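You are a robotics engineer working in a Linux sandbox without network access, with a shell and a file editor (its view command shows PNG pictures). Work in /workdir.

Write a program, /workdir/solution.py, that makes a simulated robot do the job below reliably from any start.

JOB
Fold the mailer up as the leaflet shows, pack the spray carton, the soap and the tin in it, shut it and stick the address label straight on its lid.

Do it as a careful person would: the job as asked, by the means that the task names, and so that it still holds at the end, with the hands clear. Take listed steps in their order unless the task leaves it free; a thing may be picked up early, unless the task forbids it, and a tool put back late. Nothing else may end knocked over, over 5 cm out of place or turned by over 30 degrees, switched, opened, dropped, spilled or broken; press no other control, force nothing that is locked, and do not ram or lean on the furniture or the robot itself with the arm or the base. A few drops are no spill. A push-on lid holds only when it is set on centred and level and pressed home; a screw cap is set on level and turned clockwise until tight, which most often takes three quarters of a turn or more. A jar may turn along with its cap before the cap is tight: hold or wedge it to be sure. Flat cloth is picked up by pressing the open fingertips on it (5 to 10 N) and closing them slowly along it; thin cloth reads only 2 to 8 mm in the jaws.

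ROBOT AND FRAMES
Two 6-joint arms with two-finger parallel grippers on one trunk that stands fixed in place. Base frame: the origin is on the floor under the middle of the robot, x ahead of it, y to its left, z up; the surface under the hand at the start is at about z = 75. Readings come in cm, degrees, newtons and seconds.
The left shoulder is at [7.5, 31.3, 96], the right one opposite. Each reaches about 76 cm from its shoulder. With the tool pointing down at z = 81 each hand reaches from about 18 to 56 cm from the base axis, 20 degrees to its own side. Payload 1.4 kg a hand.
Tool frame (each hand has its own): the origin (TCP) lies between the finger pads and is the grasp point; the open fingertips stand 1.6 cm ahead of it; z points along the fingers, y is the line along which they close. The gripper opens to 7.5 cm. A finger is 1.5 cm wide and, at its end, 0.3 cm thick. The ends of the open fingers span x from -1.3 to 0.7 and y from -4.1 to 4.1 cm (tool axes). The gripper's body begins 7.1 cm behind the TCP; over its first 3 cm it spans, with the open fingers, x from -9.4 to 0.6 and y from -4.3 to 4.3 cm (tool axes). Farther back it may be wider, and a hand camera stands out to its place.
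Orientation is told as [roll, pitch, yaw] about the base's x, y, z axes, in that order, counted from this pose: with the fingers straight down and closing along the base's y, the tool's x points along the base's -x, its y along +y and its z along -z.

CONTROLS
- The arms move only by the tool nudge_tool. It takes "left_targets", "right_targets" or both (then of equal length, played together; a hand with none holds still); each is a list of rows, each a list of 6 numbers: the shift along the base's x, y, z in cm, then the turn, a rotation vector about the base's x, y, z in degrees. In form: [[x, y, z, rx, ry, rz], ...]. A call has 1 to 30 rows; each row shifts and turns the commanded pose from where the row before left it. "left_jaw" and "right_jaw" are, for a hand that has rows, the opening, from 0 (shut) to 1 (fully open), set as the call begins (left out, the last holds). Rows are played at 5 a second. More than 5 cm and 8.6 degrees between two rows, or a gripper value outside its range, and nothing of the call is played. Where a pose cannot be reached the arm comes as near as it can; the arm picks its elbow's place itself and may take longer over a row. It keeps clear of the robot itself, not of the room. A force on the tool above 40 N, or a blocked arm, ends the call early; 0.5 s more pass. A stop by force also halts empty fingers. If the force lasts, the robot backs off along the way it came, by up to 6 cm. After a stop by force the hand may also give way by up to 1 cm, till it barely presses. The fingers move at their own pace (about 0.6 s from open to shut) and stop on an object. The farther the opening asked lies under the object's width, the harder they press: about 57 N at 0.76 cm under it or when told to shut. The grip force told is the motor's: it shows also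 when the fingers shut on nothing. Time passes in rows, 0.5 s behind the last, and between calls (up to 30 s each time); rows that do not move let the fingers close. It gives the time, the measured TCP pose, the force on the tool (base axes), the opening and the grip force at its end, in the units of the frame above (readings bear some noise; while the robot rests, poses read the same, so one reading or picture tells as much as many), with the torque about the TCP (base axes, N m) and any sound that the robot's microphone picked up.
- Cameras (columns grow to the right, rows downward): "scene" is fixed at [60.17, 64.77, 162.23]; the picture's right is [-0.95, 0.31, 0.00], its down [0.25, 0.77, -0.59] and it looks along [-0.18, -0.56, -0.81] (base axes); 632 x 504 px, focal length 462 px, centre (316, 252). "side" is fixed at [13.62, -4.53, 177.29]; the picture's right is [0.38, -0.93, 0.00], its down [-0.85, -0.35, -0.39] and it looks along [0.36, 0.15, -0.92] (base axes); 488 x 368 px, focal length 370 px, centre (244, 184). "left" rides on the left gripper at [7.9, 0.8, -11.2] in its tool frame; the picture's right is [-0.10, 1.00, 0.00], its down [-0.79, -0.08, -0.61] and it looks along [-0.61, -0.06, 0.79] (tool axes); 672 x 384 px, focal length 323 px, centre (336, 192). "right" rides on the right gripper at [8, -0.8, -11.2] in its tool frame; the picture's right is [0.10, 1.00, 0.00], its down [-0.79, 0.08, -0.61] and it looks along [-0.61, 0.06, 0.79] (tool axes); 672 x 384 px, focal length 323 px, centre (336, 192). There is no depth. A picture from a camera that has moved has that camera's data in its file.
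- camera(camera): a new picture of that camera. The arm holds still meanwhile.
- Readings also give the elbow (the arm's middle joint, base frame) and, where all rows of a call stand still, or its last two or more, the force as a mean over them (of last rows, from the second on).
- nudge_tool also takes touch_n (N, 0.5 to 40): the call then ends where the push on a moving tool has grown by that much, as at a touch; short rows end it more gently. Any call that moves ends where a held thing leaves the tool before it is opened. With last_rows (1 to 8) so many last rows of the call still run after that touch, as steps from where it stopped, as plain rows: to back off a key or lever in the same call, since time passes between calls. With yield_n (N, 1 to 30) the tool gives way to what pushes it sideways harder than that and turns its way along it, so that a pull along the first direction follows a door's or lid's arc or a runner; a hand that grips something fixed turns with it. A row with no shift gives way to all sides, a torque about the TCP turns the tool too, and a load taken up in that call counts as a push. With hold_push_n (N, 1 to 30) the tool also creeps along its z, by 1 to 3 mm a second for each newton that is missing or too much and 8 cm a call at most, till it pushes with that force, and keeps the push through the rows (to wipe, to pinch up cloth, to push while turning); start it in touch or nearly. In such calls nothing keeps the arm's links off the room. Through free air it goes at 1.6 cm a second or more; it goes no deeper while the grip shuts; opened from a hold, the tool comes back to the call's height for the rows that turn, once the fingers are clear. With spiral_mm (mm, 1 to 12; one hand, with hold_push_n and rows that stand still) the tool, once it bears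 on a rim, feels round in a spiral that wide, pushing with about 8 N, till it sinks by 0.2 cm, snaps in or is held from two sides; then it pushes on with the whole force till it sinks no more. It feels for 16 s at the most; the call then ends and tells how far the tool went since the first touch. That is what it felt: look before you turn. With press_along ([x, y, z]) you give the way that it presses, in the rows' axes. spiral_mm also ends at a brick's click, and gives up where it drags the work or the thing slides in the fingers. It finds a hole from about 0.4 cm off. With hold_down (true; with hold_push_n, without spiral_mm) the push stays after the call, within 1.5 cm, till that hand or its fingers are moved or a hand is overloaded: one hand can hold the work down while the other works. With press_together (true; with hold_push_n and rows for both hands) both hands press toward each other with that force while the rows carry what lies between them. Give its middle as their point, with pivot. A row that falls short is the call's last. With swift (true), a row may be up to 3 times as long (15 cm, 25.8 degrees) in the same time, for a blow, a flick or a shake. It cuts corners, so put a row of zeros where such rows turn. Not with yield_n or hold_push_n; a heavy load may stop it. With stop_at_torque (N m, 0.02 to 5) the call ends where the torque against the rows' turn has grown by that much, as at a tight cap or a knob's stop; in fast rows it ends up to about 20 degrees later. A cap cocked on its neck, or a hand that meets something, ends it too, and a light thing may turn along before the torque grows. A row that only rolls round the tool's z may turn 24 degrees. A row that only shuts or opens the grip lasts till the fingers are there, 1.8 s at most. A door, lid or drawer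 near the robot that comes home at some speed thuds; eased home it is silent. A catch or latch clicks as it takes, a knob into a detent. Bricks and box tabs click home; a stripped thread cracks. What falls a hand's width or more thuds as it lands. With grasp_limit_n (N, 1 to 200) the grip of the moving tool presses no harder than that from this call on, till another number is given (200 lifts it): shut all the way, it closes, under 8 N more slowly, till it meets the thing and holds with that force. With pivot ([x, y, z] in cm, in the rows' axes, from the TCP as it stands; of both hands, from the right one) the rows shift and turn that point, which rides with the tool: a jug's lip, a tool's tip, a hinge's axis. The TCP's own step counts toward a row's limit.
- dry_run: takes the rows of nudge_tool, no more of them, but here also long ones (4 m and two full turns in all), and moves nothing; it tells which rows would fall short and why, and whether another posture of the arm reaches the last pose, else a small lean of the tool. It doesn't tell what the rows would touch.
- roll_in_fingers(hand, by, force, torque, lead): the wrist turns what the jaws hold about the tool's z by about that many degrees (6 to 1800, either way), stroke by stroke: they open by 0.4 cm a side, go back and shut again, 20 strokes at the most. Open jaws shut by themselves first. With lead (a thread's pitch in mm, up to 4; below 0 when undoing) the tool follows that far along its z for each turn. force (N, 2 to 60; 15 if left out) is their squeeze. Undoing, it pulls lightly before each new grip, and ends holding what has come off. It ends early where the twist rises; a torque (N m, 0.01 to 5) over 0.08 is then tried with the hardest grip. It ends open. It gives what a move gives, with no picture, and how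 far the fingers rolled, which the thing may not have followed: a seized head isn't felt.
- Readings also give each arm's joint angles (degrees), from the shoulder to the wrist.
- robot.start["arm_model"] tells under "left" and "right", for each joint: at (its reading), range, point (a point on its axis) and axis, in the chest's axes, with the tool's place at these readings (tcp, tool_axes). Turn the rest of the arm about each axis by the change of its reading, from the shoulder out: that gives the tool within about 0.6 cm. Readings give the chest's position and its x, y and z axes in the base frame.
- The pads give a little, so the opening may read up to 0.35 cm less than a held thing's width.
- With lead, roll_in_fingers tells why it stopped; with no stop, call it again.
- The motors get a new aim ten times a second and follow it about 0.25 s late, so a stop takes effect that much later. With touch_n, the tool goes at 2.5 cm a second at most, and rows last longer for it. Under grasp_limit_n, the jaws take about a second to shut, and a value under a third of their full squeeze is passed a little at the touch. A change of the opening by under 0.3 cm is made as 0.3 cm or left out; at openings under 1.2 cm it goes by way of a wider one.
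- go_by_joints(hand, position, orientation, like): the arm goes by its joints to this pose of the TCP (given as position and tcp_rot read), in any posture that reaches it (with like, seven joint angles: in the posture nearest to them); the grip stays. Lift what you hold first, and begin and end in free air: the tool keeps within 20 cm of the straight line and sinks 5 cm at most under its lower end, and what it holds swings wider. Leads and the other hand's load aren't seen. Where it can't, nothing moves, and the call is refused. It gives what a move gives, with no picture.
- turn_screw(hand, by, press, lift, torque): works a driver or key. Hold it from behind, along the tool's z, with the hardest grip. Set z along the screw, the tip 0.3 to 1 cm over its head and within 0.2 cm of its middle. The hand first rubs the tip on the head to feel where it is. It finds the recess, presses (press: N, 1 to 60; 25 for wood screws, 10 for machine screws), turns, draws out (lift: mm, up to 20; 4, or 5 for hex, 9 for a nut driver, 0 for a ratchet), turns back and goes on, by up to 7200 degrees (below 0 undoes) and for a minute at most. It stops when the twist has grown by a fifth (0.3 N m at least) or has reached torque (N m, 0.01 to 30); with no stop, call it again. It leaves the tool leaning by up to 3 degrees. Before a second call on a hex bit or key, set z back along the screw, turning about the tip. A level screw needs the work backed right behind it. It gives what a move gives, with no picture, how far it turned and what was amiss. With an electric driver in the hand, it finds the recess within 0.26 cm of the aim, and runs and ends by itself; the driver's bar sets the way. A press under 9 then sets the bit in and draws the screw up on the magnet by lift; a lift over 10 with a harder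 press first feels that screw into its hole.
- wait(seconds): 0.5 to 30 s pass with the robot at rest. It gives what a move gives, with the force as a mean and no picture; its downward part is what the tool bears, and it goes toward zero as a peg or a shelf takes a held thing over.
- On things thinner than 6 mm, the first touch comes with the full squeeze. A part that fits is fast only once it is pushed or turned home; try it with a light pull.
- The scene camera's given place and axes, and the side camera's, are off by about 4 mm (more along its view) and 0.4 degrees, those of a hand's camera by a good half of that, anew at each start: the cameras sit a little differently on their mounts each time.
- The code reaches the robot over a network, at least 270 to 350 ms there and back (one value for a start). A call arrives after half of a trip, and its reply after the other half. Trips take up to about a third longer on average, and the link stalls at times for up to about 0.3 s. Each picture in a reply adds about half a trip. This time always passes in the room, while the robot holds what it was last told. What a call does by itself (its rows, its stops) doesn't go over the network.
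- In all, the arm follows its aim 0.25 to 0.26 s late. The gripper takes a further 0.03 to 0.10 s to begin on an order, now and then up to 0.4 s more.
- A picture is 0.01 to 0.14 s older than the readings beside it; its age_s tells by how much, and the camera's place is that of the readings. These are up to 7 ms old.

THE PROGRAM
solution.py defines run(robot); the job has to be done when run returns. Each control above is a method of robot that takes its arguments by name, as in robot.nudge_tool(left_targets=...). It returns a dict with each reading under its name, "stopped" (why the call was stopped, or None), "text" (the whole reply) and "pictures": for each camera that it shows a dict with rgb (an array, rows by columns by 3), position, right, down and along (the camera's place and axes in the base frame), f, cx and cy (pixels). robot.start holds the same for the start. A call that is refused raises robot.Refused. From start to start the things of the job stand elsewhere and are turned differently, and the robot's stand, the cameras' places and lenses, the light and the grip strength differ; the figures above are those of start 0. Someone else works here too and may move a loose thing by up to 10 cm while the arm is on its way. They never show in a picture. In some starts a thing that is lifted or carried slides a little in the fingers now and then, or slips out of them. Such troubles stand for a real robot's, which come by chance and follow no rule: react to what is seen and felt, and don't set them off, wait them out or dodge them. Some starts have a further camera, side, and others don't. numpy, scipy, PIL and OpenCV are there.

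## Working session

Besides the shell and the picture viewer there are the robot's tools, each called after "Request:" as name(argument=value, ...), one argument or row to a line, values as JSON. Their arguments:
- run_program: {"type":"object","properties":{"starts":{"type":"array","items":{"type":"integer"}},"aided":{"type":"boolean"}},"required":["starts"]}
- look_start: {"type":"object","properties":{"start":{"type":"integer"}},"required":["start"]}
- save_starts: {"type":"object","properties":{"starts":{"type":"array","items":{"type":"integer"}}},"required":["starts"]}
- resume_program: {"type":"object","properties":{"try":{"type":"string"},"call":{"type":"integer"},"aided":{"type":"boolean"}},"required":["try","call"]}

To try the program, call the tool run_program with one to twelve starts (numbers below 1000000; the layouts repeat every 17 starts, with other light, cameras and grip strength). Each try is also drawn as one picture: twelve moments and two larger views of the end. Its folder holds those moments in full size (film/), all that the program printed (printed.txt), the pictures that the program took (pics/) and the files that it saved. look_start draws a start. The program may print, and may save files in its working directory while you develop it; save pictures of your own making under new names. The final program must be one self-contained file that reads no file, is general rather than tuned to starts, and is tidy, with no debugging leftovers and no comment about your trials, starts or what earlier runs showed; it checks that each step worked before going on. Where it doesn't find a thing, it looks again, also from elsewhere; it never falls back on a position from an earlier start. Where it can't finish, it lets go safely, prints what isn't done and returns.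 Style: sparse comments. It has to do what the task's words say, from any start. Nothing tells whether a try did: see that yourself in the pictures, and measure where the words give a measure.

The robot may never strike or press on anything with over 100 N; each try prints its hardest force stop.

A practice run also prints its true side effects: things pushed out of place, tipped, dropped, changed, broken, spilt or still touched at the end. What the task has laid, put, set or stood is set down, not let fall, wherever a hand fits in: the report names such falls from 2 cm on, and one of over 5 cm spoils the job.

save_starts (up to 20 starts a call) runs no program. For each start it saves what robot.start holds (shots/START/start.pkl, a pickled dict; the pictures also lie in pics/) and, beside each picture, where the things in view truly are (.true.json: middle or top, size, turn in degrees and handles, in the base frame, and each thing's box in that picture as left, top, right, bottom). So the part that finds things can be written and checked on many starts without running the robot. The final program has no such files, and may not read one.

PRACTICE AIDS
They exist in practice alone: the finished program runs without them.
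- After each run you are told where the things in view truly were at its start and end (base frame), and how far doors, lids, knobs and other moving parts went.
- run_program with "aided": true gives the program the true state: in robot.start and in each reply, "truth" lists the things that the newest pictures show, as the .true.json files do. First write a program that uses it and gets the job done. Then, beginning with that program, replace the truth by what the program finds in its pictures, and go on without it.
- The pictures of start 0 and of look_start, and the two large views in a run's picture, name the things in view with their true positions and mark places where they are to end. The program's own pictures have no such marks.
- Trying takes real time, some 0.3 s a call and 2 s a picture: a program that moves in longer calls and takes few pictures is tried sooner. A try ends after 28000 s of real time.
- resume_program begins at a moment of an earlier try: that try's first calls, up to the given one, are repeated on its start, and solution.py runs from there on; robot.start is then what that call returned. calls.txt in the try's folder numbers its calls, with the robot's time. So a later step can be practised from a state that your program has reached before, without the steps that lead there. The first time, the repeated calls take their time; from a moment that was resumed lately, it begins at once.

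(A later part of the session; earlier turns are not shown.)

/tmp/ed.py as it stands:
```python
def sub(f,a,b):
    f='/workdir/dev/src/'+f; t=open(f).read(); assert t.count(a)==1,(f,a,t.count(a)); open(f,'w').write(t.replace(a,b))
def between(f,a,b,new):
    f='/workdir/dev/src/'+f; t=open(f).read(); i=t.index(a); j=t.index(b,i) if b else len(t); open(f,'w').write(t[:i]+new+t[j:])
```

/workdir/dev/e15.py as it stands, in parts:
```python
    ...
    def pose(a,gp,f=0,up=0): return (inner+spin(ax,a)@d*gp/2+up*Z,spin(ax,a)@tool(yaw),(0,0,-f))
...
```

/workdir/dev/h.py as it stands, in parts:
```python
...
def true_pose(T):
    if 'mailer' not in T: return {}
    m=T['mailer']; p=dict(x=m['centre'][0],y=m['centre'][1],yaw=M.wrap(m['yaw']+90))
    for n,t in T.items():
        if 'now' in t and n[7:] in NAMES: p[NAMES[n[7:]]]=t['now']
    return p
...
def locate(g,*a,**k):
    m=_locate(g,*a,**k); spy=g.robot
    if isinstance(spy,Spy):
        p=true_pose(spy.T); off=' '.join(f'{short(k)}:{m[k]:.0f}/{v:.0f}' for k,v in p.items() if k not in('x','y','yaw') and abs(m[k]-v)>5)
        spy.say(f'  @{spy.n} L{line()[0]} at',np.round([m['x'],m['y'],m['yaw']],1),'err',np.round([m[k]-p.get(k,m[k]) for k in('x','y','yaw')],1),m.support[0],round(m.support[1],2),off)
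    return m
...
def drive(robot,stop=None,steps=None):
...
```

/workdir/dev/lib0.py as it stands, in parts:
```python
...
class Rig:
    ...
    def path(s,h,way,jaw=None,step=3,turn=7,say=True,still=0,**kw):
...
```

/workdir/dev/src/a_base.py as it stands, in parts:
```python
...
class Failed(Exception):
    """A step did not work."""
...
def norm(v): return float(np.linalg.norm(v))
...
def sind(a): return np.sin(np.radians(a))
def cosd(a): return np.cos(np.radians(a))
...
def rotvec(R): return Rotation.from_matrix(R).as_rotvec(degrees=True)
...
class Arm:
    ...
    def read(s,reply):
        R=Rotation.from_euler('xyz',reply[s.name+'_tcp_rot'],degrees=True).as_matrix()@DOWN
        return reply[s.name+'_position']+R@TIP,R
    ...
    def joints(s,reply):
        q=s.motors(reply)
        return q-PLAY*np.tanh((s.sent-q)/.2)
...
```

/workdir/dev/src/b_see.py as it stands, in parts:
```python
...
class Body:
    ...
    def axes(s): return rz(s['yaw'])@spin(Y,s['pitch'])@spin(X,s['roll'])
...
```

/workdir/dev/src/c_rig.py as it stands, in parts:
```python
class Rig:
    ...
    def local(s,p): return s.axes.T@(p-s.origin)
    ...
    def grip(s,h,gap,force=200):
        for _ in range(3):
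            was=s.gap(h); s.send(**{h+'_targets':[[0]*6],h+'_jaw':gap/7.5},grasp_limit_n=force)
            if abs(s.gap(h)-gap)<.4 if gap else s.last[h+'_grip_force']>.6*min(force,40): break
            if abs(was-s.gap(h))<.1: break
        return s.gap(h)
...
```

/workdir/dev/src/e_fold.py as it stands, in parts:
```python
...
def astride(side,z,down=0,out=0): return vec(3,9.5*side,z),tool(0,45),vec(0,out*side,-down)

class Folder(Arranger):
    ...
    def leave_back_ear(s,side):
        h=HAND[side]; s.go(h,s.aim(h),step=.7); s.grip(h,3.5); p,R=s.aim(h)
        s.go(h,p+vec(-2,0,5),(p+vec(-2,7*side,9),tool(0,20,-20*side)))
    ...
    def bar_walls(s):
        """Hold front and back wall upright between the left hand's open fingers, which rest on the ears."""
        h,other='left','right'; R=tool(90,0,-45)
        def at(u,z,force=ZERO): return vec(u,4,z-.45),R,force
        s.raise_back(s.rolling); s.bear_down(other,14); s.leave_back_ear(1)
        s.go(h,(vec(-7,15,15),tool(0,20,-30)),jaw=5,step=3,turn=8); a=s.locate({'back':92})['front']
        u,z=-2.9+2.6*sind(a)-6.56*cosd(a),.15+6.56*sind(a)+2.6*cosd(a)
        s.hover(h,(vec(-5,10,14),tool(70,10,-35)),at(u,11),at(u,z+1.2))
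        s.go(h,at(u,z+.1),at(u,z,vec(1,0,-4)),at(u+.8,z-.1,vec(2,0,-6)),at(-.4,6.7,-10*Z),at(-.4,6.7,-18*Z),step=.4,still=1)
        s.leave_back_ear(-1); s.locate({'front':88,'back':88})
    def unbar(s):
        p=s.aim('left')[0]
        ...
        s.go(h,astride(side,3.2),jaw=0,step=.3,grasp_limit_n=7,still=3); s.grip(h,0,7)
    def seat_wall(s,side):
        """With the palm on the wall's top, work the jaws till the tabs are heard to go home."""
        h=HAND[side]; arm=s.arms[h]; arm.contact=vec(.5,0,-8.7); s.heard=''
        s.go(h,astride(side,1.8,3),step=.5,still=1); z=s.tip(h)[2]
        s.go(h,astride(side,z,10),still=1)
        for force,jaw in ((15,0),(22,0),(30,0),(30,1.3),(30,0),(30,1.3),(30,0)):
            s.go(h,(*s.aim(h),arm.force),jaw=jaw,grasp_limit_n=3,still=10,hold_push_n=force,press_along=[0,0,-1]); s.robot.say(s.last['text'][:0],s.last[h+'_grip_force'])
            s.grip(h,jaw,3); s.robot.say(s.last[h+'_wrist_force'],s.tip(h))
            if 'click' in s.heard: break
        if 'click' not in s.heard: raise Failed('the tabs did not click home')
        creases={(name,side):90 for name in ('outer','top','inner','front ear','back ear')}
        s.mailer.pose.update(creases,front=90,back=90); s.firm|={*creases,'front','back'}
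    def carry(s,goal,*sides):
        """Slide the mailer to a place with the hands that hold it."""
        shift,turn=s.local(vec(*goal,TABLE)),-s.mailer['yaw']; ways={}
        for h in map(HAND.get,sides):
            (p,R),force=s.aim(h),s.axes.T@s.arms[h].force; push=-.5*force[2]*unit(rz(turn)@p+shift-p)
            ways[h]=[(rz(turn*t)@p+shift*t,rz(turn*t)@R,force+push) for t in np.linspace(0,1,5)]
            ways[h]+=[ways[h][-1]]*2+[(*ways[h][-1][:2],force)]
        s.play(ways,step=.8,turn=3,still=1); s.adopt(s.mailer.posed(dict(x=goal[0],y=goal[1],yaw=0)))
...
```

Request:
resume_program(
  try="090_start56",
  call=284,
  aided=true,
)

```text
start 56: the program ran to its end; ended at 493 s after 13 calls; force stops 0; side effects: order box right inner is still touched; order box right roll is still touched; picture: runs/092_start56/film.png
truly, at the start (base frame, cm): mailer middle [28.8, 15.5, 75.1], turned -114.0 degrees; spray carton middle [38.8, 46.6, 75.9], turned -67.0 degrees; mailer inside top [29.2, 15.3, 75.3], turned -114.0 degrees; soap middle [27.2, -19.9, 75.8], turned -86.0 degrees; tin middle [48.7, 30.7, 75.8], turned 78.0 degrees; address label middle [35.7, -27.0, 82.5], turned -96.0 degrees; mailer right back ear middle [32.0, 0.8, 75.1], turned to 0.0 degrees (shut 90.0, open 0.0); mailer right wall top middle [21.7, -0.1, 75.1], turned to 0.0 degrees (shut 90.0, open 0.0); mailer right outer wall middle [23.3, 3.3, 75.1], turned to -0.0 degrees (shut 90.0, open 0.0); mailer right inner wall middle [20.2, -3.5, 75.1], turned to 0.0 degrees (shut 90.0, open 0.0); mailer right lid wing middle [40.6, -2.2, 75.1], turned to 0.0 degrees (shut 90.0, open 0.0); mailer right front ear middle [15.7, 8.2, 75.1], turned to -0.0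 degrees (shut 90.0, open 0.0); mailer back wall middle [37.1, 11.7, 75.1], turned to -0.0 degrees (shut 90.0, open 0.0); mailer lid middle [45.2, 8.0, 75.1], turned to -0.0 degrees (shut 90.0, open 0.0); mailer front wall middle [20.5, 19.2, 75.1], turned to 0.0 degrees (shut 90.0, open 0.0); mailer left front ear middle [25.6, 30.1, 75.1], turned to -0.0 degrees (shut 90.0, open 0.0)
truly, at the end (base frame, cm): mailer middle [41.1, 17.8, 75.5], turned -90.0 degrees; spray carton middle [30.6, 48.9, 75.9], turned -57.0 degrees; mailer inside top [41.5, 17.8, 75.6], turned -90.0 degrees; soap middle [27.2, -19.9, 75.8], turned -86.0 degrees; tin middle [53.7, 34.4, 75.8], turned 82.0 degrees; address label middle [35.7, -27.0, 82.5], turned -96.0 degrees; mailer right outer wall middle [41.1, 7.9, 78.6], turned to 90.0 degrees (shut 90.0, open 0.0); mailer right inner wall middle [41.1, 8.5, 78.9], turned to 109.8 degrees (shut 90.0, open 0.0); mailer right back ear middle [44.7, 8.2, 78.8], turned to 89.5 degrees (shut 90.0, open 0.0); mailer right wall top middle [41.1, 8.1, 82.2], turned to 69.2 degrees (shut 90.0, open 0.0); mailer right front ear middle [37.5, 8.2, 78.8], turned to 89.5 degrees (shut 90.0, open 0.0); mailer left front ear middle [37.5, 26.6, 79.4], turned to 103.5 degrees (shut 90.0, open 0.0); mailer left back ear middle [44.7, 27.0, 79.4], turned to 93.5 degrees (shut 90.0, open 0.0); mailer front wall middle [35.0, 17.7, 78.9], turned to 82.3 degrees (shut 90.0, open 0.0); mailer back wall middle [47.2, 17.7, 78.9], turned to 82.2 degrees (shut 90.0, open 0.0); mailer lid middle [48.5, 17.4, 87.8], turned to -0.5 degrees (shut 90.0, open 0.0)
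truly, parts that move: mailer right back ear turns from 90 (shut) to 0 (open) degrees: 0 at the start, 0 to 89.5 on the way, 89.5 at the end; mailer right wall top turns from 90 (shut) to 0 (open) degrees: 0 at the start, 0 to 69.2 on the way, 69.2 at the end; mailer right outer wall turns from 90 (shut) to 0 (open) degrees: -0 at the start, -0 to 90.4 on the way, 90 at the end; mailer right inner wall turns from 90 (shut) to 0 (open) degrees: 0 at the start, 0 to 119 on the way, 109.8 at the end; mailer right lid wing turns from 90 (shut) to 0 (open) degrees: 0 at the start, -1.3 to 0 on the way, -1.3 at the end; mailer right front ear turns from 90 (shut) to 0 (open) degrees: -0 at the start, -0 to 90 on the way, 89.5 at the end; mailer back wall turns from 90 (shut) to 0 (open) degrees: -0 at the start, -0 to 91.2 on the way, 82.2 at the end; mailer lid turns from 90 (shut) to 0 (open) degrees: -0 at the start, -1.4 to -0 on the way, -0.5 at the end
```

```bash
cd /workdir; ls runs | tail -2; grep -hE '^>>|!!|EXC' runs/092*/o.txt
```

```text
091_start56
092_start56
>> 92 /workdir/runs/092_start56
>> 20 [90.3, 60.9, 118.8] tab [9.2  0.38] f/b 91.2 91.2 tip [ 2.4 -9.5  2.2] F [-0.  4. 12.] gap 0.93 8.3 bar 6.54 
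>> bar12 [90.3, 61.0, 118.7] tab [9.2  0.38] f/b 91.2 91.2 tip [ 2.4 -9.5  2.1] F [ 0.  3. 10.] gap 0.93 7.3 bar 6.65 
>> bar8 [90.3, 61.0, 118.6] tab [9.19 0.38] f/b 91.2 91.2 tip [ 2.3 -9.5  2. ] F [-0.  3. 10.] gap 0.9 6.2 bar 6.72 
>> bar4 [90.3, 61.1, 118.6] tab [9.2  0.38] f/b 91.2 91.2 tip [ 2.3 -9.5  1.9] F [-1.  2. 11.] gap 0.9 6.8 bar 6.88 
>> bar0 [90.3, 61.3, 118.4] tab [9.2  0.37] f/b 91.2 91.2 tip [ 2.3 -9.5  1.9] F [-1.  3. 11.] gap 0.9 6.1 bar 7.03 
>> off [90.3, 61.5, 118.2] tab [9.19 0.37] f/b 91.2 90.7 tip [ 2.3 -9.5  1.9] F [-1.  2. 12.] gap 0.9 6.1 bar 8.24 
>> 26 [90.2, 63.4, 116.4] tab [9.2  0.35] f/b 90.2 81.7 tip [ 2.2 -9.5  1.7] F [-1.  1. 17.] gap 0.9 5.9 bar 8.24 
>> open [90.1, 67.3, 112.7] tab [9.2  0.31] f/b 82.1 81.9 tip [ 2.2 -9.7  1.7] F [-0.  0. 20.] gap 1.2 0.1 bar 8.25 
>> shut [90.0, 67.4, 112.6] tab [9.2  0.31] f/b 82.1 82.0 tip [ 2.2 -9.7  1.7] F [ 0.  1. 18.] gap 0.93 5.7 bar 8.26 
>> open [90.0, 68.9, 110.0] tab [9.06 0.3 ] f/b 82.2 82.1 tip [ 2.2 -9.8  1.6] F [ 0.  2. 18.] gap 1.23 0.0 bar 8.26 
>> shut [90.3, 67.8, 112.2] tab [9.2 0.3] f/b 82.2 82.1 tip [ 2.2 -9.7  1.6] F [-1.  1. 19.] gap 0.84 53.8 bar 8.27 
>> open [90.0, 69.2, 109.8] tab [9.07 0.29] f/b 82.2 82.2 tip [ 2.2 -9.9  1.6] F [-1. -0. 18.] gap 1.26 0.4 bar 8.3 
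```

```bash
cd /workdir; python3 dev/o.py 90 56 v | sed -n '/roll_wall -1/,/seat_wall/p' | head -30;  python3 dev/o.py 89 56 v | sed -n '/roll_wall -1/,/seat_wall/p' | head -30; for s in 54 56 62; do python3 dev/o.py 88 $s v | sed -n '/roll_wall -1/,/seat_wall/p' | head -14; done; grep -l "click" runs/0[3-8]*/o.txt
```

```text
== roll_wall -1 call 275 t 453 | back=92 front=91 lfear=106 lid=-2 @41.0,18.1,0
#276 L10 r [-0.5 -26 1.2] e [0.1 0.1 0.3] F [0 0 3] g 0.0 | front=92
#277 L146 r [-0.5 -11.4 11.1] e [0.1 -0.5 -0] F [-6 -7 0] g 0.0 | back=91 rinn=40 rout=59 rtop=15
#278 L147 r [-0.5 -12.8 9.6] e [0.4 0.1 0.7] F [3 3 2] g 7.5 | lid=-1 rinn=30 rout=80 rtop=10
#279 L148 r [-0.5 -8.3 6.6] e [0.3 -0.6 -0.2] F [-1 -4 3] g 7.5 | rinn=49 rout=90 rtop=47
#280 L149 r [-0.5 -7.8 5.2] e [0.3 -0.1 0.3] F [-2 -5 2] g 5.79 | front=91 rinn=56 rtop=58
#281 L149 r [-0.5 -7.9 4.3] e [0.2 0.4 0.3] F [-5 -7 3] g 4.59 | rinn=67 rtop=60
#282 L150 r [3 -8.2 3.6] e [-1.7 0.3 -0] F [-1 2 0] g 3.81 | rbear=91 rfear=100 rinn=85 rtop=61
#283 L151 r [3 -9.5 3.2] e [-0.4 0.3 0.1] F [3 5 0] g 0.9 | @=(41.0, 18.1, 1, 0) lfear=105 rbear=90 rfear=90 rinn=119
#284 grip r 0.9 5.4
== seat_wall -1 call 284 t 474 | rfear=90 rinn=119 rout=90 rtop=61 @41.0,18.1,1
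== roll_wall -1 call 276 t 457 | back=81 front=91 lbear=89 @40.9,18.1,1
#277 L10 r [-0.5 -26 1.2] e [0.2 -0.1 0.1] F [0 1 4] g 0.0 | @=(40.8, 18.1, 1, 0)
#278 L146 r [-0.5 -11.4 11.1] e [0.1 -0.2 0] F [-4 -6 1] g 0.0 | front=92 rinn=37 rout=62 rtop=13
#279 L147 r [-0.5 -12.8 9.6] e [0.3 0.3 0.6] F [2 3 1] g 7.47 | rinn=28 rout=81 rtop=9
#280 L148 r [-0.5 -8.3 6.6] e [0.2 -0.6 -0.1] F [-3 -5 3] g 7.47 | @=(40.8, 18.2, 1, 0) lbear=88 lfear=104 rbear=93 rinn=45 rout=91 rtop=51
#281 L149 r [-0.5 -7.8 5.2] e [0.2 0.2 0.1] F [-4 -5 2] g 5.79 | front=91 rinn=49 rout=90 rtop=65
#282 L149 r [-0.5 -7.9 4.3] e [0.1 0.4 0.3] F [-3 -5 1] g 4.59 | rinn=54 rout=89 rtop=73
#283 L150 r [3 -8.2 3.6] e [-1.4 0.4 -0] F [1 3 0] g 3.81 | @=(40.9, 18.3, 2, 0) lbear=92 lfear=105 rbear=91 rfear=97 rinn=73 rtop=74
#284 L151 r [3 -9.5 3.2] e [-0.4 0.5 0.2] F [-3 -3 0] g 0.93 | @=(41.0, 18.3, 3, 0) back=82 lbear=94 rbear=90 rfear=90 rinn=111 rout=90 rtop=69
#285 grip r 0.9 9.1
#286 L158 r [3 -9.5 1.8] e [-0.4 0.5 1.4] F [-4 -1 12] g 0.9 |
#287 L160 r [3 -9.5 3.2] e [-0.4 0.5 0.1] F [-2 -1 0] g 0.9 | front=90
#288 grip r 0.84 54.1 rinn=112 rtop=68
#289 L160 r [3 -9.5 3.2] e [-0.6 0.2 -0.3] F [-2 4 17] g 0.84 |
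 !! 290 ['stopped in row 5 (right hand): the arm was blocked; the commanded pose is now the measured one']
#290 L161 r [2.7 -9.1 3.2] e [0 0 0] F [0 1 5] g 0.84 | lfear=104
#291 grip r 1.26 0.7 lbear=93 lfear=103 rinn=111 rtop=64
#292 grip r 0.87 29.0 @=(41.0, 18.4, 3, 0) lfear=104 rinn=114 rtop=65
#293 grip r 1.26 0.3 rinn=113 rtop=64
#294 grip r 0.84 54.3 rinn=115 rtop=65
#295 grip r 1.38 0.5 back=81 rinn=113 rtop=62
#296 grip r 0.81 54.6 @=(40.9, 18.4, 3, 0) rinn=117 rtop=63
#297 L160 r [3 -9.5 3.2] e [-0.5 0.6 -0] F [1 4 4] g 0.81 | lbear=92 rtop=62
#298 grip r 0.81 53.9 lfear=103
#299 L160 r [3 -9.5 3.2] e [-0.7 0.3 -0.5] F [-5 2 23] g 0.81 | back=82
#300 L161 r [3 -9.5 3.2] e [-0.9 0 -1] F [-6 2 26] g 0.81 |
 !! 301 ['stopped in row 1 (right hand): the force on the tool passed its limit at 40 N (the readings are from after the stop); the commanded pose is now the measured one']
#302 grip r 1.29 1.0 @=(41.2, 18.0, 3, 0) back=81 front=83 lbear=90 rinn=116 rtop=60
#303 grip r 0.84 54.2 @=(41.2, 18.2, 3, 0) rinn=118 rtop=62
#304 grip r 1.35 0.2 @=(41.1, 18.1, 3, 0) rinn=116 rtop=60
== roll_wall -1 call 260 t 454 | front=69 lbear=49 lfear=117 rbear=88 @28.0,14.9,-17
#261 L10 r [-0.5 -26 1.2] e [0.2 0.2 0.1] F [-1 -1 2] g 0.0 | @=(27.8, 14.8, -17, 0) front=67 lbear=50
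#262 L145 r [-0.5 -11.4 11.1] e [-0.2 0.1 -0.1] F [-4 -3 -1] g 0.0 | @=(27.8, 14.8, -18, 0) front=66 lfear=120
#263 L146 r [-0.5 -12.8 9.6] e [0.2 0 0.2] F [1 1 2] g 7.46 | lbear=49
#264 L147 r [-0.5 -8.3 6.6] e [-0.7 -0.2 -1] F [-6 -3 -1] g 7.46 |
#265 L148 r [-0.5 -7.8 5.2] e [-0.8 -0.3 -0.9] F [0 -1 -2] g 5.76 |
#266 L148 r [-0.5 -7.9 4.3] e [-0.8 -0.4 -0.9] F [-4 -3 0] g 4.56 |
#267 L149 r [3 -8.2 3.6] e [-0.4 -0 -0.3] F [3 1 1] g 3.77 | tuck=1
#268 L150 r [3 -9.5 3.2] e [0.2 -0 0.6] F [3 2 0] g 0.58 |
#269 grip r 0.0 39.5
#270 L157 r [3 -9.5 1.8] e [-0.3 -0.6 -0.6] F [2 1 2] g 0.0 | @=(27.8, 14.8, -18, 4) back=5 lbear=59 lfear=122 lid=5 linn=18
#271 L159 r [3 -9.5 1.2] e [-0.3 -0.6 -0.4] F [-1 0 1] g 0.0 | @=(27.8, 14.8, -18, 5) lid=2
#272 grip r 0.0 39.2
#273 L159 r [3 -9.5 1.2] e [-0.5 -0.9 -1] F [-4 3 19] g 0.0 | lid=0
runs/060_start3/o.txt
runs/063_start3/o.txt
runs/068_start3/o.txt
runs/069_start3/o.txt
runs/085_start18/o.txt
runs/085_start20/o.txt
runs/085_start28/o.txt
runs/086_start35/o.txt
runs/086_start37/o.txt
runs/088_start52/o.txt
runs/088_start62/o.txt
runs/089_start56/o.txt
```

```bash
cd /workdir; cat > solution.py <<'E'
import sys,glob; sys.path.insert(0,'/workdir/dev'); import h
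from main import *
def show(g,side=-1,tag=''):
    hd=HAND[side]; p=h.true_pose(g.robot.T); a=[p.get((k,side),0) for k in('outer','top','inner')]
    d=lambda t:vec(cosd(t),sind(t)); tab=vec(9.83,.15)+6.9*d(a[0])+.68*d(a[0]+a[1])+7*d(sum(a))
    g.robot.say('>>',tag,a,'tab',tab,'f/b',p['front'],p['back'],'tip',np.round(g.tip(hd),1),'F',np.round(g.axes.T@g.last[hd+'_wrist_force']),'gap',g.gap(hd),g.last[hd+'_grip_force'],g.heard[-12:])
def spot(g):
    arm=g.arms['left']; p,R=arm.fk(arm.joints(g.last))[:2]; R0=arm.goal[1]
    return g.local(p+R@R0.T@g.axes@vec(0,5.4,.4)),np.round(g.axes.T@rotvec(R@R0.T),1)
def bar(g,tag):
    p=h.true_pose(g.robot.T); g.robot.say('>>',tag,'f/b',p['front'],p['back'],*spot(g),'F',np.round(g.axes.T@g.last['left_wrist_force']),g.gap('left'),p['x'],p['y'],p['yaw'])
def ease(g):
    hd='left'; p,R=g.aim(hd); bar(g,'start'); u=spot(g)[0][0]
    g.go(hd,(p,R,-15*Z),still=1); bar(g,'15')
    for gap in(5.5,6): g.go(hd,(p,R,-15*Z),jaw=gap,still=2,grasp_limit_n=200); bar(g,gap)
    for F in(-2,-4,-6,-3,0,2,4,6,3,0): g.go(hd,(p,R,vec(F,0,-15)),still=1); bar(g,F)
def run(robot): h.drive(robot,steps=[('bar_walls',),(ease,)])
E
```

```text
(no output)
```

Request:
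resume_program(
  try="089_start56",
  call=238,
  aided=true,
)

```text
start 56: the program ran to its end; ended at 472 s after 50 calls; force stops 0; side effects: order box left front ear is still touched; order box left back ear is still touched; picture: runs/093_start56/film.png
truly, at the start (base frame, cm): mailer middle [28.8, 15.5, 75.1], turned -114.0 degrees; spray carton middle [38.8, 46.6, 75.9], turned -67.0 degrees; mailer inside top [29.2, 15.3, 75.3], turned -114.0 degrees; soap middle [27.2, -19.9, 75.8], turned -86.0 degrees; tin middle [48.7, 30.7, 75.8], turned 78.0 degrees; address label middle [35.7, -27.0, 82.5], turned -96.0 degrees; mailer right back ear middle [32.0, 0.8, 75.1], turned to 0.0 degrees (shut 90.0, open 0.0); mailer right wall top middle [21.7, -0.1, 75.1], turned to 0.0 degrees (shut 90.0, open 0.0); mailer right outer wall middle [23.3, 3.3, 75.1], turned to -0.0 degrees (shut 90.0, open 0.0); mailer right inner wall middle [20.2, -3.5, 75.1], turned to 0.0 degrees (shut 90.0, open 0.0); mailer right lid wing middle [40.6, -2.2, 75.1], turned to 0.0 degrees (shut 90.0, open 0.0); mailer right front ear middle [15.7, 8.2, 75.1], turned to -0.0 degrees (shut 90.0, open 0.0); mailer back wall middle [37.1, 11.7, 75.1], turned to -0.0 degrees (shut 90.0, open 0.0); mailer lid middle [45.2, 8.0, 75.1], turned to -0.0 degrees (shut 90.0, open 0.0); mailer front wall middle [20.5, 19.2, 75.1], turned to 0.0 degrees (shut 90.0, open 0.0); mailer left front ear middle [25.6, 30.1, 75.1], turned to -0.0 degrees (shut 90.0, open 0.0)
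truly, at the end (base frame, cm): mailer middle [41.0, 18.0, 75.1], turned -89.0 degrees; spray carton middle [30.6, 48.9, 75.9], turned -57.0 degrees; mailer inside top [41.4, 18.0, 75.3], turned -89.0 degrees; soap middle [27.2, -19.9, 75.8], turned -86.0 degrees; tin middle [53.7, 34.4, 75.8], turned 82.0 degrees; address label middle [35.7, -27.0, 82.5], turned -96.0 degrees; mailer left back ear middle [44.6, 27.5, 78.8], turned to 90.7 degrees (shut 90.0, open 0.0); mailer left front ear middle [37.8, 26.8, 78.4], turned to 105.6 degrees (shut 90.0, open 0.0); mailer back wall middle [47.2, 18.1, 78.6], turned to 81.0 degrees (shut 90.0, open 0.0); mailer front wall middle [35.5, 17.9, 78.6], turned to 92.5 degrees (shut 90.0, open 0.0); mailer lid middle [48.6, 18.1, 87.4], turned to 0.0 degrees (shut 90.0, open 0.0); mailer right lid wing middle [48.8, 6.9, 87.4], turned to 0.0 degrees (shut 90.0, open 0.0); mailer left lid wing middle [48.4, 29.4, 87.4], turned to 0.0 degrees (shut 90.0, open 0.0); mailer left outer wall middle [40.8, 31.3, 75.2], turned to 0.2 degrees (shut 90.0, open 0.0); mailer right inner wall middle [41.4, -2.6, 76.4], turned to 17.0 degrees (shut 90.0, open 0.0); mailer right back ear middle [44.9, 8.6, 78.8], turned to 90.3 degrees (shut 90.0, open 0.0)
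truly, parts that move: mailer right back ear turns from 90 (shut) to 0 (open) degrees: 0 at the start, 0 to 90.9 on the way, 90.3 at the end; mailer right wall top turns from 90 (shut) to 0 (open) degrees: 0 at the start, 0 to 3 on the way, 2.9 at the end; mailer right outer wall turns from 90 (shut) to 0 (open) degrees: -0 at the start, -0 to 0.5 on the way, 0.5 at the end; mailer right inner wall turns from 90 (shut) to 0 (open) degrees: 0 at the start, 0 to 17 on the way, 17 at the end; mailer right lid wing turns from 90 (shut) to 0 (open) degrees: 0 at the start, 0 to 0 on the way, 0 at the end; mailer right front ear turns from 90 (shut) to 0 (open) degrees: -0 at the start, -0 to 103.4 on the way, 103.3 at the end; mailer back wall turns from 90 (shut) to 0 (open) degrees: -0 at the start, -0 to 92.4 on the way, 81 at the end; mailer lid turns from 90 (shut) to 0 (open) degrees: -0 at the start, -2.4 to -0 on the way, 0 at the end
```

```bash
cd /workdir; ls runs | tail -1; grep -hE '^>>|!!|EXC' runs/093*/o.txt
```

```text
093_start56
>> start f/b 91.9 91.5 [0.23 9.26 6.98] [ 0.8 -0.1  0.2] F [-2. -2. 21.] 4.98 41.1 18.0 1.0
>> 15 f/b 92.2 91.2 [0.32 9.17 7.07] [ 0.7 -0.4  0. ] F [ 0.  0. 19.] 4.98 41.1 18.0 1.0
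>> 5.5 f/b 92.4 86.9 [0.52 9.14 7.1 ] [ 0.8 -1.2 -0.2] F [-1. -1. 18.] 5.46 41.0 18.0 1.0
>> 6 f/b 90.9 83.5 [0.64 9.13 7.19] [ 0.7 -1.5 -0.2] F [ 0. -1. 17.] 6.03 41.0 18.0 1.0
>> -2 f/b 90.5 83.9 [0.52 9.21 7.21] [ 0.6 -1.  -0.1] F [ 1. -1. 19.] 6.03 41.0 18.0 1.0
>> -4 f/b 89.0 85.5 [0.17 9.18 7.12] [ 0.6  0.  -0. ] F [ 4.  1. 19.] 6.0 41.0 18.0 1.0
>> -6 f/b 88.2 86.2 [0.02 9.19 7.11] [0.7 0.4 0. ] F [ 9.  2. 20.] 6.0 41.0 18.0 1.0
>> -3 f/b 88.2 86.2 [0.22 9.16 7.17] [ 0.7  0.1 -0.1] F [ 2. -1. 19.] 6.03 41.0 18.0 1.0
>> 0 f/b 89.1 85.3 [0.44 9.1  7.18] [ 0.7 -0.5 -0.2] F [ 1. -0. 18.] 6.03 41.0 18.0 1.0
>> 2 f/b 91.3 83.1 [0.7  9.14 7.18] [ 0.7 -1.7 -0.3] F [-3. -1. 18.] 6.03 41.0 18.0 1.0
>> 4 f/b 92.5 81.7 [0.88 9.17 7.21] [ 0.7 -2.3 -0.3] F [-3. -0. 18.] 6.06 41.0 18.0 1.0
>> 6 f/b 92.5 80.7 [1.04 9.17 7.22] [ 0.7 -2.7 -0.4] F [-4.  0. 17.] 6.06 41.0 18.0 1.0
>> 3 f/b 92.5 80.8 [0.96 9.11 7.21] [ 0.8 -2.7 -0.4] F [ 0.  1. 17.] 6.06 41.0 18.0 1.0
>> 0 f/b 92.5 81.0 [0.9  9.1  7.18] [ 0.8 -2.5 -0.6] F [ 2.  0. 18.] 6.03 41.0 18.0 1.0
```

```bash
cd /workdir; cat /tmp/ed.py; python3 - <<'E'
import sys; sys.path.insert(0,'/tmp')
from ed import *
between('e_fold.py','    def seat_wall','    def carry','''    def seat_wall(s,side):
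        """With the palm on the wall's top, work the jaws till the tabs are heard to go home."""
        h=HAND[side]; arm=s.arms[h]; arm.contact=vec(.5,0,-8.7); s.heard=''
        s.go(h,astride(side,1.8,3),step=.5,still=1); z=s.tip(h)[2]
        for force,squeeze in ((20,3),(26,3),(26,200),(29,3)):
            s.go(h,astride(side,z,force,2),still=1); s.grip(h,1.2)
            if 'click' in s.heard: break
            s.grip(h,0,squeeze)
        s.go(h,astride(side,z,8)); s.grip(h,0,30); arm.contact=ZERO
        if 'click' not in s.heard: raise Failed('the tabs did not click home')
        creases={(name,side):90 for name in ('outer','top','inner','front ear','back ear')}
        s.mailer.pose.update(creases,front=87,back=87); s.firm|={*creases,'front','back'}
''')
sub('e_fold.py',"""        s.leave_back_ear(-1); s.locate({'front':88,'back':88})
""","""        s.leave_back_ear(-1); s.ease_walls(); s.locate({'front':88,'back':87})
    def ease_walls(s):
        \"\"\"Spread the fingers, so that both walls lean out a little and the side wall's top fits between them.\"\"\"
        h='left'; p,R=s.aim(h); goal=s.tip(h)[0]-.15; push=-4
        for _ in range(5):
            s.go(h,(p,R,vec(push,0,-16)),jaw=6,still=2,grasp_limit_n=200); miss=s.tip(h)[0]-goal
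            if abs(miss)<.12: break
            push-=np.clip(10*miss,-3,3)
        s.go(h,(p,R,vec(push+2,0,-16)))
""")
E
sed -i 's/^def run.*/def run(robot): h.drive(robot,stop="pack")/' solution.py
```

```text
def sub(f,a,b):
    f='/workdir/dev/src/'+f; t=open(f).read(); assert t.count(a)==1,(f,a,t.count(a)); open(f,'w').write(t.replace(a,b))
def between(f,a,b,new):
    f='/workdir/dev/src/'+f; t=open(f).read(); i=t.index(a); j=t.index(b,i) if b else len(t); open(f,'w').write(t[:i]+new+t[j:])
```

Request:
resume_program(
  try="089_start56",
  call=238,
  aided=true,
)

```text
start 56: the program ran to its end; ended at 506 s after 64 calls; force stops 0; side effects: order box right side is still touched; order box right inner is still touched; order box left front ear is still touched; order box left back ear is still touched; picture: runs/094_start56/film.png
truly, at the start (base frame, cm): mailer middle [28.8, 15.5, 75.1], turned -114.0 degrees; spray carton middle [38.8, 46.6, 75.9], turned -67.0 degrees; mailer inside top [29.2, 15.3, 75.3], turned -114.0 degrees; soap middle [27.2, -19.9, 75.8], turned -86.0 degrees; tin middle [48.7, 30.7, 75.8], turned 78.0 degrees; address label middle [35.7, -27.0, 82.5], turned -96.0 degrees; mailer right back ear middle [32.0, 0.8, 75.1], turned to 0.0 degrees (shut 90.0, open 0.0); mailer right wall top middle [21.7, -0.1, 75.1], turned to 0.0 degrees (shut 90.0, open 0.0); mailer right outer wall middle [23.3, 3.3, 75.1], turned to -0.0 degrees (shut 90.0, open 0.0); mailer right inner wall middle [20.2, -3.5, 75.1], turned to 0.0 degrees (shut 90.0, open 0.0); mailer right lid wing middle [40.6, -2.2, 75.1], turned to 0.0 degrees (shut 90.0, open 0.0); mailer right front ear middle [15.7, 8.2, 75.1], turned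 to -0.0 degrees (shut 90.0, open 0.0); mailer back wall middle [37.1, 11.7, 75.1], turned to -0.0 degrees (shut 90.0, open 0.0); mailer lid middle [45.2, 8.0, 75.1], turned to -0.0 degrees (shut 90.0, open 0.0); mailer front wall middle [20.5, 19.2, 75.1], turned to 0.0 degrees (shut 90.0, open 0.0); mailer left front ear middle [25.6, 30.1, 75.1], turned to -0.0 degrees (shut 90.0, open 0.0)
truly, at the end (base frame, cm): mailer middle [41.2, 18.7, 75.1], turned -89.0 degrees; spray carton middle [30.6, 48.9, 75.9], turned -57.0 degrees; mailer inside top [41.6, 18.7, 75.3], turned -89.0 degrees; soap middle [27.2, -19.9, 75.8], turned -86.0 degrees; tin middle [53.7, 34.4, 75.8], turned 82.0 degrees; address label middle [35.7, -27.0, 82.5], turned -96.0 degrees; mailer right outer wall middle [41.4, 8.9, 78.6], turned to 90.0 degrees (shut 90.0, open 0.0); mailer right inner wall middle [41.4, 9.5, 78.9], turned to 110.9 degrees (shut 90.0, open 0.0); mailer right back ear middle [45.0, 9.3, 78.8], turned to 89.5 degrees (shut 90.0, open 0.0); mailer right wall top middle [41.4, 9.2, 82.2], turned to 69.1 degrees (shut 90.0, open 0.0); mailer right front ear middle [38.0, 9.1, 78.7], turned to 89.5 degrees (shut 90.0, open 0.0); mailer left front ear middle [37.6, 27.6, 78.7], turned to 103.0 degrees (shut 90.0, open 0.0); mailer left back ear middle [44.7, 28.3, 78.8], turned to 90.4 degrees (shut 90.0, open 0.0); mailer front wall middle [35.3, 18.6, 78.6], turned to 84.8 degrees (shut 90.0, open 0.0); mailer back wall middle [47.4, 18.8, 78.6], turned to 82.3 degrees (shut 90.0, open 0.0); mailer lid middle [48.6, 18.9, 87.4], turned to -0.3 degrees (shut 90.0, open 0.0)
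truly, parts that move: mailer right back ear turns from 90 (shut) to 0 (open) degrees: 0 at the start, 0 to 95.9 on the way, 89.5 at the end; mailer right wall top turns from 90 (shut) to 0 (open) degrees: 0 at the start, 0 to 97.4 on the way, 69.1 at the end; mailer right outer wall turns from 90 (shut) to 0 (open) degrees: -0 at the start, -0 to 90.7 on the way, 90 at the end; mailer right inner wall turns from 90 (shut) to 0 (open) degrees: 0 at the start, 0 to 110.9 on the way, 110.9 at the end; mailer right lid wing turns from 90 (shut) to 0 (open) degrees: 0 at the start, 0 to 0 on the way, 0 at the end; mailer right front ear turns from 90 (shut) to 0 (open) degrees: -0 at the start, -0 to 103.4 on the way, 89.5 at the end; mailer back wall turns from 90 (shut) to 0 (open) degrees: -0 at the start, -0 to 92.4 on the way, 82.3 at the end; mailer lid turns from 90 (shut) to 0 (open) degrees: -0 at the start, -1.9 to -0 on the way, -0.3 at the end
```

```bash
cd /workdir; ls runs | tail -1; python3 dev/o.py 94 56 270: v
```

```text
094_start56
### 094_start56
#270 grip r 3.51 0.0
#271 L108 r [0.8 -16.4 13.2] e [0.2 -0 0.3] F [-3 -1 0] g 3.51 | @=(40.9, 18.0, 1, 0) front=92 lfear=107
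#272 L139 l [-0.4 4 6.2] e [0.5 -0.1 0.4] F [3 0 20] g 5.94 | back=86 front=89 lid=0
#273 L142 l [-0.4 4 6.2] e [0.7 -0.1 0.5] F [1 0 19] g 5.94 |
 @277 L134 at [40.6 18.1 0.4] err [-0.3 0.1 -0.6] 749 0.96 rbear:96/90 lfear:99/107
== roll_wall -1 call 277 t 457 | back=86 front=89 lfear=107 @40.9,18.0,1
#278 L10 r [-0.5 -26 1.2] e [0.2 0.1 0.3] F [1 -1 2] g 0.0 |
#279 L154 r [-0.5 -11.4 11.1] e [-0 -0.5 -0] F [-3 -5 0] g 0.0 | lbear=91 rinn=38 rout=61 rtop=14
#280 L155 r [-0.5 -12.8 9.6] e [0.4 0 0.7] F [5 4 1] g 7.47 | rinn=28 rout=80 rtop=8
#281 L156 r [-0.5 -8.3 6.6] e [0.2 -0.5 -0.2] F [-2 -5 1] g 7.47 | rbear=96 rinn=44 rout=91 rtop=52
#282 L157 r [-0.5 -7.8 5.2] e [0.1 0.2 -0.1] F [-3 -5 2] g 5.79 | rinn=42 rtop=74
#283 L157 r [-0.5 -7.9 4.3] e [0 0.4 -0.1] F [-3 -5 2] g 4.59 | rfear=100 rinn=45 rout=90 rtop=84
#284 L158 r [3 -8.2 3.6] e [-1.8 0.3 -0.3] F [0 2 2] g 3.81 | @=(41.0, 18.0, 1, 0) lbear=92 rbear=92 rfear=95 rinn=49 rtop=97
#285 L159 r [3 -9.5 3.2] e [-0.8 0.8 0] F [-2 2 0] g 2.25 | @=(41.0, 18.1, 1, 0) rbear=90 rfear=90 rinn=65 rout=89
#286 grip r 2.25 9.1
== seat_wall -1 call 286 t 478 | lbear=92 rfear=90 rinn=65 rout=89 rtop=97 @41.0,18.1,1
#287 L163 r [3 -9.5 1.8] e [-0.9 0.9 1.3] F [-6 -2 11] g 2.25 | lbear=93
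#288 L165 r [3 -9.5 3.1] e [-1 0.6 -0.2] F [-4 1 16] g 2.25 |
#290 grip r 1.89 51.4 rbear=91 rfear=92 rinn=81 rout=90 rtop=84
#291 grip r 2.07 6.7 rbear=90 rfear=90 rinn=79 rout=89 rtop=87
 !! 292 ['stopped in row 3 (right hand): the arm was blocked; the commanded pose is now the measured one']
#292 L165 r [2.7 -8.5 2] e [0 0 0] F [0 1 -1] g 2.25 | @=(41.2, 18.3, 1, 0) back=83 front=85 lfear=104 rbear=89 rfear=89 rinn=80 rtop=86
 !! 293 ['stopped in row 1 (right hand): the held thing left the tool; the commanded pose is now the measured one']
#293 grip r 1.23 3.6 @=(41.2, 18.7, 1, 0) back=82 lfear=108 rbear=90 rfear=90 rinn=107 rout=90 rtop=69
#294 grip r 1.23 3.5
#295 L165 r [3 -9.5 3.1] e [-0.8 0.5 -1.6] F [-2 6 16] g 1.2 | lbear=92 lfear=107 rtop=70
#296 grip r 1.2 2.7
 !! 297 ['stopped in row 1 (right hand): the arm was blocked; the commanded pose is now the measured one']
#297 grip r 0.87 37.7 @=(41.3, 18.8, 1, 0) lfear=104 rinn=109 rtop=71
 !! 298 ['stopped in row 11 (right hand): the arm was blocked; the commanded pose is now the measured one']
#298 L165 r [2.7 -8.7 2] e [0 0 0] F [1 2 4] g 0.87 | @=(41.3, 18.7, 1, 0) lbear=90 lfear=103
#299 grip r 1.17 0.0 @=(41.2, 18.7, 1, 0) rtop=70
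#300 grip r 0.87 38.3 @=(41.3, 18.7, 1, 0) lbear=91 rinn=111 rtop=69
#301 L168 r [3 -9.5 3.1] e [-0.4 0.9 -1] F [3 7 1] g 0.87 | @=(41.2, 18.7, 1, 0) lbear=90
#302 grip r 0.87 37.4
== EXC call 302 Failed('the tabs did not click home') ['seat_wall:169'] | back=82 front=85 lbear=90 lfear=103 rinn=111 rtop=69 @41.2,18.7,1
```

```bash
cd /workdir; cat > solution.py <<'E'
import sys,glob; sys.path.insert(0,'/workdir/dev'); import h
from main import *
def show(g,side=-1,tag=''):
    hd=HAND[side]; p=h.true_pose(g.robot.T); a=[p.get((k,side),0) for k in('outer','top','inner')]
    d=lambda t:vec(cosd(t),sind(t)); tab=vec(9.83,.15)+6.9*d(a[0])+.68*d(a[0]+a[1])+7*d(sum(a)); arm=g.arms[hd]; q,R=arm.read(g.last)
    g.robot.say('>>',tag,a,'tab',tab,'f/b',p['front'],p['back'],'tip',np.round(g.tip(hd),1),'F',np.round(g.axes.T@g.last[hd+'_wrist_force']),'gap',g.gap(hd),g.last[hd+'_grip_force'],'cmd',np.round(arm.command[0]-q,1),round(norm(rotvec(arm.command[1]@R.T))),g.heard[-12:])
def test(g,side=-1):
    hd=HAND[side]; arm=g.arms[hd]; arm.contact=vec(.5,0,-8.7); g.heard=''
    g.grip(hd,0); show(g,tag='firm')
    g.go(hd,astride(side,1.8,3),step=.5,still=1); z=g.tip(hd)[2]; show(g,tag='touch')
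    for F in(12,17,22):
        g.go(hd,astride(side,z,F,2),still=1); show(g,tag=F)
        g.grip(hd,1.2); show(g,tag='open')
        if 'click' in g.heard: break
        g.grip(hd,0,3); show(g,tag='weak')
def run(robot): h.drive(robot,steps=[(test,)])
E
```

```text
(no output)
```

Request:
resume_program(
  try="094_start56",
  call=286,
  aided=true,
)

```text
start 56: the program ran to its end; ended at 485 s after 4 calls; force stops 0; side effects: order box right inner is still touched; order box left front ear is still touched; order box left back ear is still touched; picture: runs/095_start56/film.png
truly, at the start (base frame, cm): mailer middle [28.8, 15.5, 75.1], turned -114.0 degrees; spray carton middle [38.8, 46.6, 75.9], turned -67.0 degrees; mailer inside top [29.2, 15.3, 75.3], turned -114.0 degrees; soap middle [27.2, -19.9, 75.8], turned -86.0 degrees; tin middle [48.7, 30.7, 75.8], turned 78.0 degrees; address label middle [35.7, -27.0, 82.5], turned -96.0 degrees; mailer right back ear middle [32.0, 0.8, 75.1], turned to 0.0 degrees (shut 90.0, open 0.0); mailer right wall top middle [21.7, -0.1, 75.1], turned to 0.0 degrees (shut 90.0, open 0.0); mailer right outer wall middle [23.3, 3.3, 75.1], turned to -0.0 degrees (shut 90.0, open 0.0); mailer right inner wall middle [20.2, -3.5, 75.1], turned to 0.0 degrees (shut 90.0, open 0.0); mailer right lid wing middle [40.6, -2.2, 75.1], turned to 0.0 degrees (shut 90.0, open 0.0); mailer right front ear middle [15.7, 8.2, 75.1], turned to -0.0 degrees (shut 90.0, open 0.0); mailer back wall middle [37.1, 11.7, 75.1], turned to -0.0 degrees (shut 90.0, open 0.0); mailer lid middle [45.2, 8.0, 75.1], turned to -0.0 degrees (shut 90.0, open 0.0); mailer front wall middle [20.5, 19.2, 75.1],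 turned to 0.0 degrees (shut 90.0, open 0.0); mailer left front ear middle [25.6, 30.1, 75.1], turned to -0.0 degrees (shut 90.0, open 0.0)
truly, at the end (base frame, cm): mailer middle [41.2, 18.1, 75.1], turned -88.0 degrees; spray carton middle [30.6, 48.9, 75.9], turned -57.0 degrees; mailer inside top [41.6, 18.2, 75.3], turned -88.0 degrees; soap middle [27.2, -19.9, 75.8], turned -86.0 degrees; tin middle [53.7, 34.4, 75.8], turned 82.0 degrees; address label middle [35.7, -27.0, 82.5], turned -96.0 degrees; mailer right outer wall middle [41.6, 8.3, 78.6], turned to 89.7 degrees (shut 90.0, open 0.0); mailer right inner wall middle [41.5, 9.0, 78.8], turned to 99.1 degrees (shut 90.0, open 0.0); mailer right back ear middle [44.9, 8.8, 78.6], turned to 89.5 degrees (shut 90.0, open 0.0); mailer right wall top middle [41.5, 8.6, 82.1], turned to 81.2 degrees (shut 90.0, open 0.0); mailer right front ear middle [38.4, 8.5, 78.5], turned to 89.5 degrees (shut 90.0, open 0.0); mailer left front ear middle [37.6, 26.7, 78.5], turned to 107.5 degrees (shut 90.0, open 0.0); mailer left back ear middle [44.2, 27.5, 78.6], turned to 95.6 degrees (shut 90.0, open 0.0); mailer back wall middle [47.1, 18.4, 78.6], turned to 86.2 degrees (shut 90.0, open 0.0); mailer front wall middle [35.5, 17.9, 78.6], turned to 89.2 degrees (shut 90.0, open 0.0); mailer lid middle [47.7, 18.4, 87.5], turned to -0.2 degrees (shut 90.0, open 0.0)
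truly, parts that move: mailer right back ear turns from 90 (shut) to 0 (open) degrees: 0 at the start, 0 to 95.9 on the way, 89.5 at the end; mailer right wall top turns from 90 (shut) to 0 (open) degrees: 0 at the start, 0 to 97.4 on the way, 81.2 at the end; mailer right outer wall turns from 90 (shut) to 0 (open) degrees: -0 at the start, -0 to 90.7 on the way, 89.7 at the end; mailer right inner wall turns from 90 (shut) to 0 (open) degrees: 0 at the start, 0 to 109.7 on the way, 99.1 at the end; mailer right lid wing turns from 90 (shut) to 0 (open) degrees: 0 at the start, 0 to 0 on the way, 0 at the end; mailer right front ear turns from 90 (shut) to 0 (open) degrees: -0 at the start, -0 to 103.4 on the way, 89.5 at the end; mailer back wall turns from 90 (shut) to 0 (open) degrees: -0 at the start, -0 to 92.4 on the way, 86.2 at the end; mailer lid turns from 90 (shut) to 0 (open) degrees: -0 at the start, -1.9 to -0 on the way, -0.2 at the end
```

```bash
cd /workdir; grep -hE '^>>|!!|EXC' runs/095*/o.txt
```

```text
>> firm [90.0, 70.3, 109.7] tab [9.19 0.28] f/b 89.1 86.0 tip [ 2.5 -9.1  3.5] F [3. 5. 1.] gap 0.87 53.4 cmd [ 0.9 -0.2  0.8] 2 
>> touch [90.2, 70.4, 109.7] tab [9.2  0.28] f/b 89.1 86.0 tip [ 2.4 -9.1  3.3] F [-6. -5. 12.] gap 0.84 54.0 cmd [-0.3 -1.4 -3.7] 3 
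>> 12 [90.2, 70.6, 109.5] tab [9.2  0.27] f/b 89.1 86.0 tip [ 2.4 -9.2  3.2] F [-3.  1.  8.] gap 0.84 53.3 cmd [-1.7 -4.4 -4.2] 10 
   !! 290 ['heard: click, click']
>> open [89.7, 81.2, 99.1] tab [9.19 0.16] f/b 89.2 86.2 tip [ 2.2 -9.4  2.2] F [1. 2. 4.] gap 1.29 1.7 cmd [-1.5 -4.2 -3.2] 9 click, click
```

```bash
cd /workdir; python3 - <<'E'
import sys; sys.path.insert(0,'/tmp')
from ed import *
between('e_fold.py','    def seat_wall','        if \'click\' not in s.heard','''    def seat_wall(s,side):
        """Squeeze the wall to draw its tabs over their slots, and let the palm down on its top till they click."""
        h=HAND[side]; arm=s.arms[h]; arm.contact=vec(.5,0,-8.7); s.heard=''
        for force in (14,19,21,21):
            s.go(h,astride(side,3.2)); s.grip(h,0)
            s.go(h,astride(side,2.8,force,2),still=1); s.grip(h,1.2); s.go(h,astride(side,2,20,2),still=2)
            if 'click' in s.heard: break
        s.go(h,astride(side,2.2,8)); s.grip(h,0,30); arm.contact=ZERO
''')
E
cat > solution.py <<'E'
import sys; sys.path.insert(0,'/workdir/dev'); import h
def run(robot): h.drive(robot)
E
```

```text
(no output)
```

Request:
resume_program(
  try="094_start56",
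  call=286,
  aided=true,
)

```text
start 56: the program ran to its end; ended at 520 s after 24 calls; force stops 2, the hardest at 40 N; side effects: order box right side is still touched; order box right inner is still touched; order box left front ear is still touched; order box left back ear is still touched; order box right roll is still touched; picture: runs/096_start56/film.png
truly, at the start (base frame, cm): mailer middle [28.8, 15.5, 75.1], turned -114.0 degrees; spray carton middle [38.8, 46.6, 75.9], turned -67.0 degrees; mailer inside top [29.2, 15.3, 75.3], turned -114.0 degrees; soap middle [27.2, -19.9, 75.8], turned -86.0 degrees; tin middle [48.7, 30.7, 75.8], turned 78.0 degrees; address label middle [35.7, -27.0, 82.5], turned -96.0 degrees; mailer right back ear middle [32.0, 0.8, 75.1], turned to 0.0 degrees (shut 90.0, open 0.0); mailer right wall top middle [21.7, -0.1, 75.1], turned to 0.0 degrees (shut 90.0, open 0.0); mailer right outer wall middle [23.3, 3.3, 75.1], turned to -0.0 degrees (shut 90.0, open 0.0); mailer right inner wall middle [20.2, -3.5, 75.1], turned to 0.0 degrees (shut 90.0, open 0.0); mailer right lid wing middle [40.6, -2.2, 75.1], turned to 0.0 degrees (shut 90.0, open 0.0); mailer right front ear middle [15.7, 8.2, 75.1], turned to -0.0 degrees (shut 90.0, open 0.0); mailer back wall middle [37.1, 11.7, 75.1], turned to -0.0 degrees (shut 90.0, open 0.0); mailer lid middle [45.2, 8.0, 75.1], turned to -0.0 degrees (shut 90.0, open 0.0); mailer front wall middle [20.5, 19.2, 75.1], turned to 0.0 degrees (shut 90.0, open 0.0); mailer left front ear middle [25.6, 30.1, 75.1], turned to -0.0 degrees (shut 90.0, open 0.0)
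truly, at the end (base frame, cm): mailer middle [41.3, 18.0, 75.1], turned -88.0 degrees; spray carton middle [30.6, 48.9, 75.9], turned -57.0 degrees; mailer inside top [41.7, 18.0, 75.3], turned -88.0 degrees; soap middle [27.2, -19.9, 75.8], turned -86.0 degrees; tin middle [53.7, 34.4, 75.8], turned 82.0 degrees; address label middle [35.7, -27.0, 82.5], turned -96.0 degrees; mailer right outer wall middle [41.7, 8.1, 78.6], turned to 89.9 degrees (shut 90.0, open 0.0); mailer right inner wall middle [41.6, 8.8, 78.9], turned to 110.4 degrees (shut 90.0, open 0.0); mailer right back ear middle [45.2, 8.6, 78.8], turned to 89.6 degrees (shut 90.0, open 0.0); mailer right wall top middle [41.6, 8.5, 82.2], turned to 69.6 degrees (shut 90.0, open 0.0); mailer right front ear middle [38.1, 8.3, 78.8], turned to 89.5 degrees (shut 90.0, open 0.0); mailer left front ear middle [37.3, 26.8, 78.8], turned to 102.8 degrees (shut 90.0, open 0.0); mailer left back ear middle [44.5, 27.4, 78.8], turned to 95.2 degrees (shut 90.0, open 0.0); mailer back wall middle [47.4, 18.2, 78.6], turned to 82.2 degrees (shut 90.0, open 0.0); mailer front wall middle [35.2, 17.7, 78.5], turned to 82.3 degrees (shut 90.0, open 0.0); mailer lid middle [48.7, 18.3, 87.4], turned to -0.8 degrees (shut 90.0, open 0.0)
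truly, parts that move: mailer right back ear turns from 90 (shut) to 0 (open) degrees: 0 at the start, 0 to 90.8 on the way, 89.6 at the end; mailer right wall top turns from 90 (shut) to 0 (open) degrees: 0 at the start, 0 to 97.3 on the way, 69.6 at the end; mailer right outer wall turns from 90 (shut) to 0 (open) degrees: -0 at the start, -0 to 90.4 on the way, 89.9 at the end; mailer right inner wall turns from 90 (shut) to 0 (open) degrees: 0 at the start, 0 to 110.4 on the way, 110.4 at the end; mailer right lid wing turns from 90 (shut) to 0 (open) degrees: 0 at the start, 0 to 0 on the way, 0 at the end; mailer right front ear turns from 90 (shut) to 0 (open) degrees: -0 at the start, -0 to 90.8 on the way, 89.5 at the end; mailer back wall turns from 90 (shut) to 0 (open) degrees: -0 at the start, -0 to 86 on the way, 82.2 at the end; mailer lid turns from 90 (shut) to 0 (open) degrees: -0 at the start, -0.9 to -0 on the way, -0.8 at the end
```

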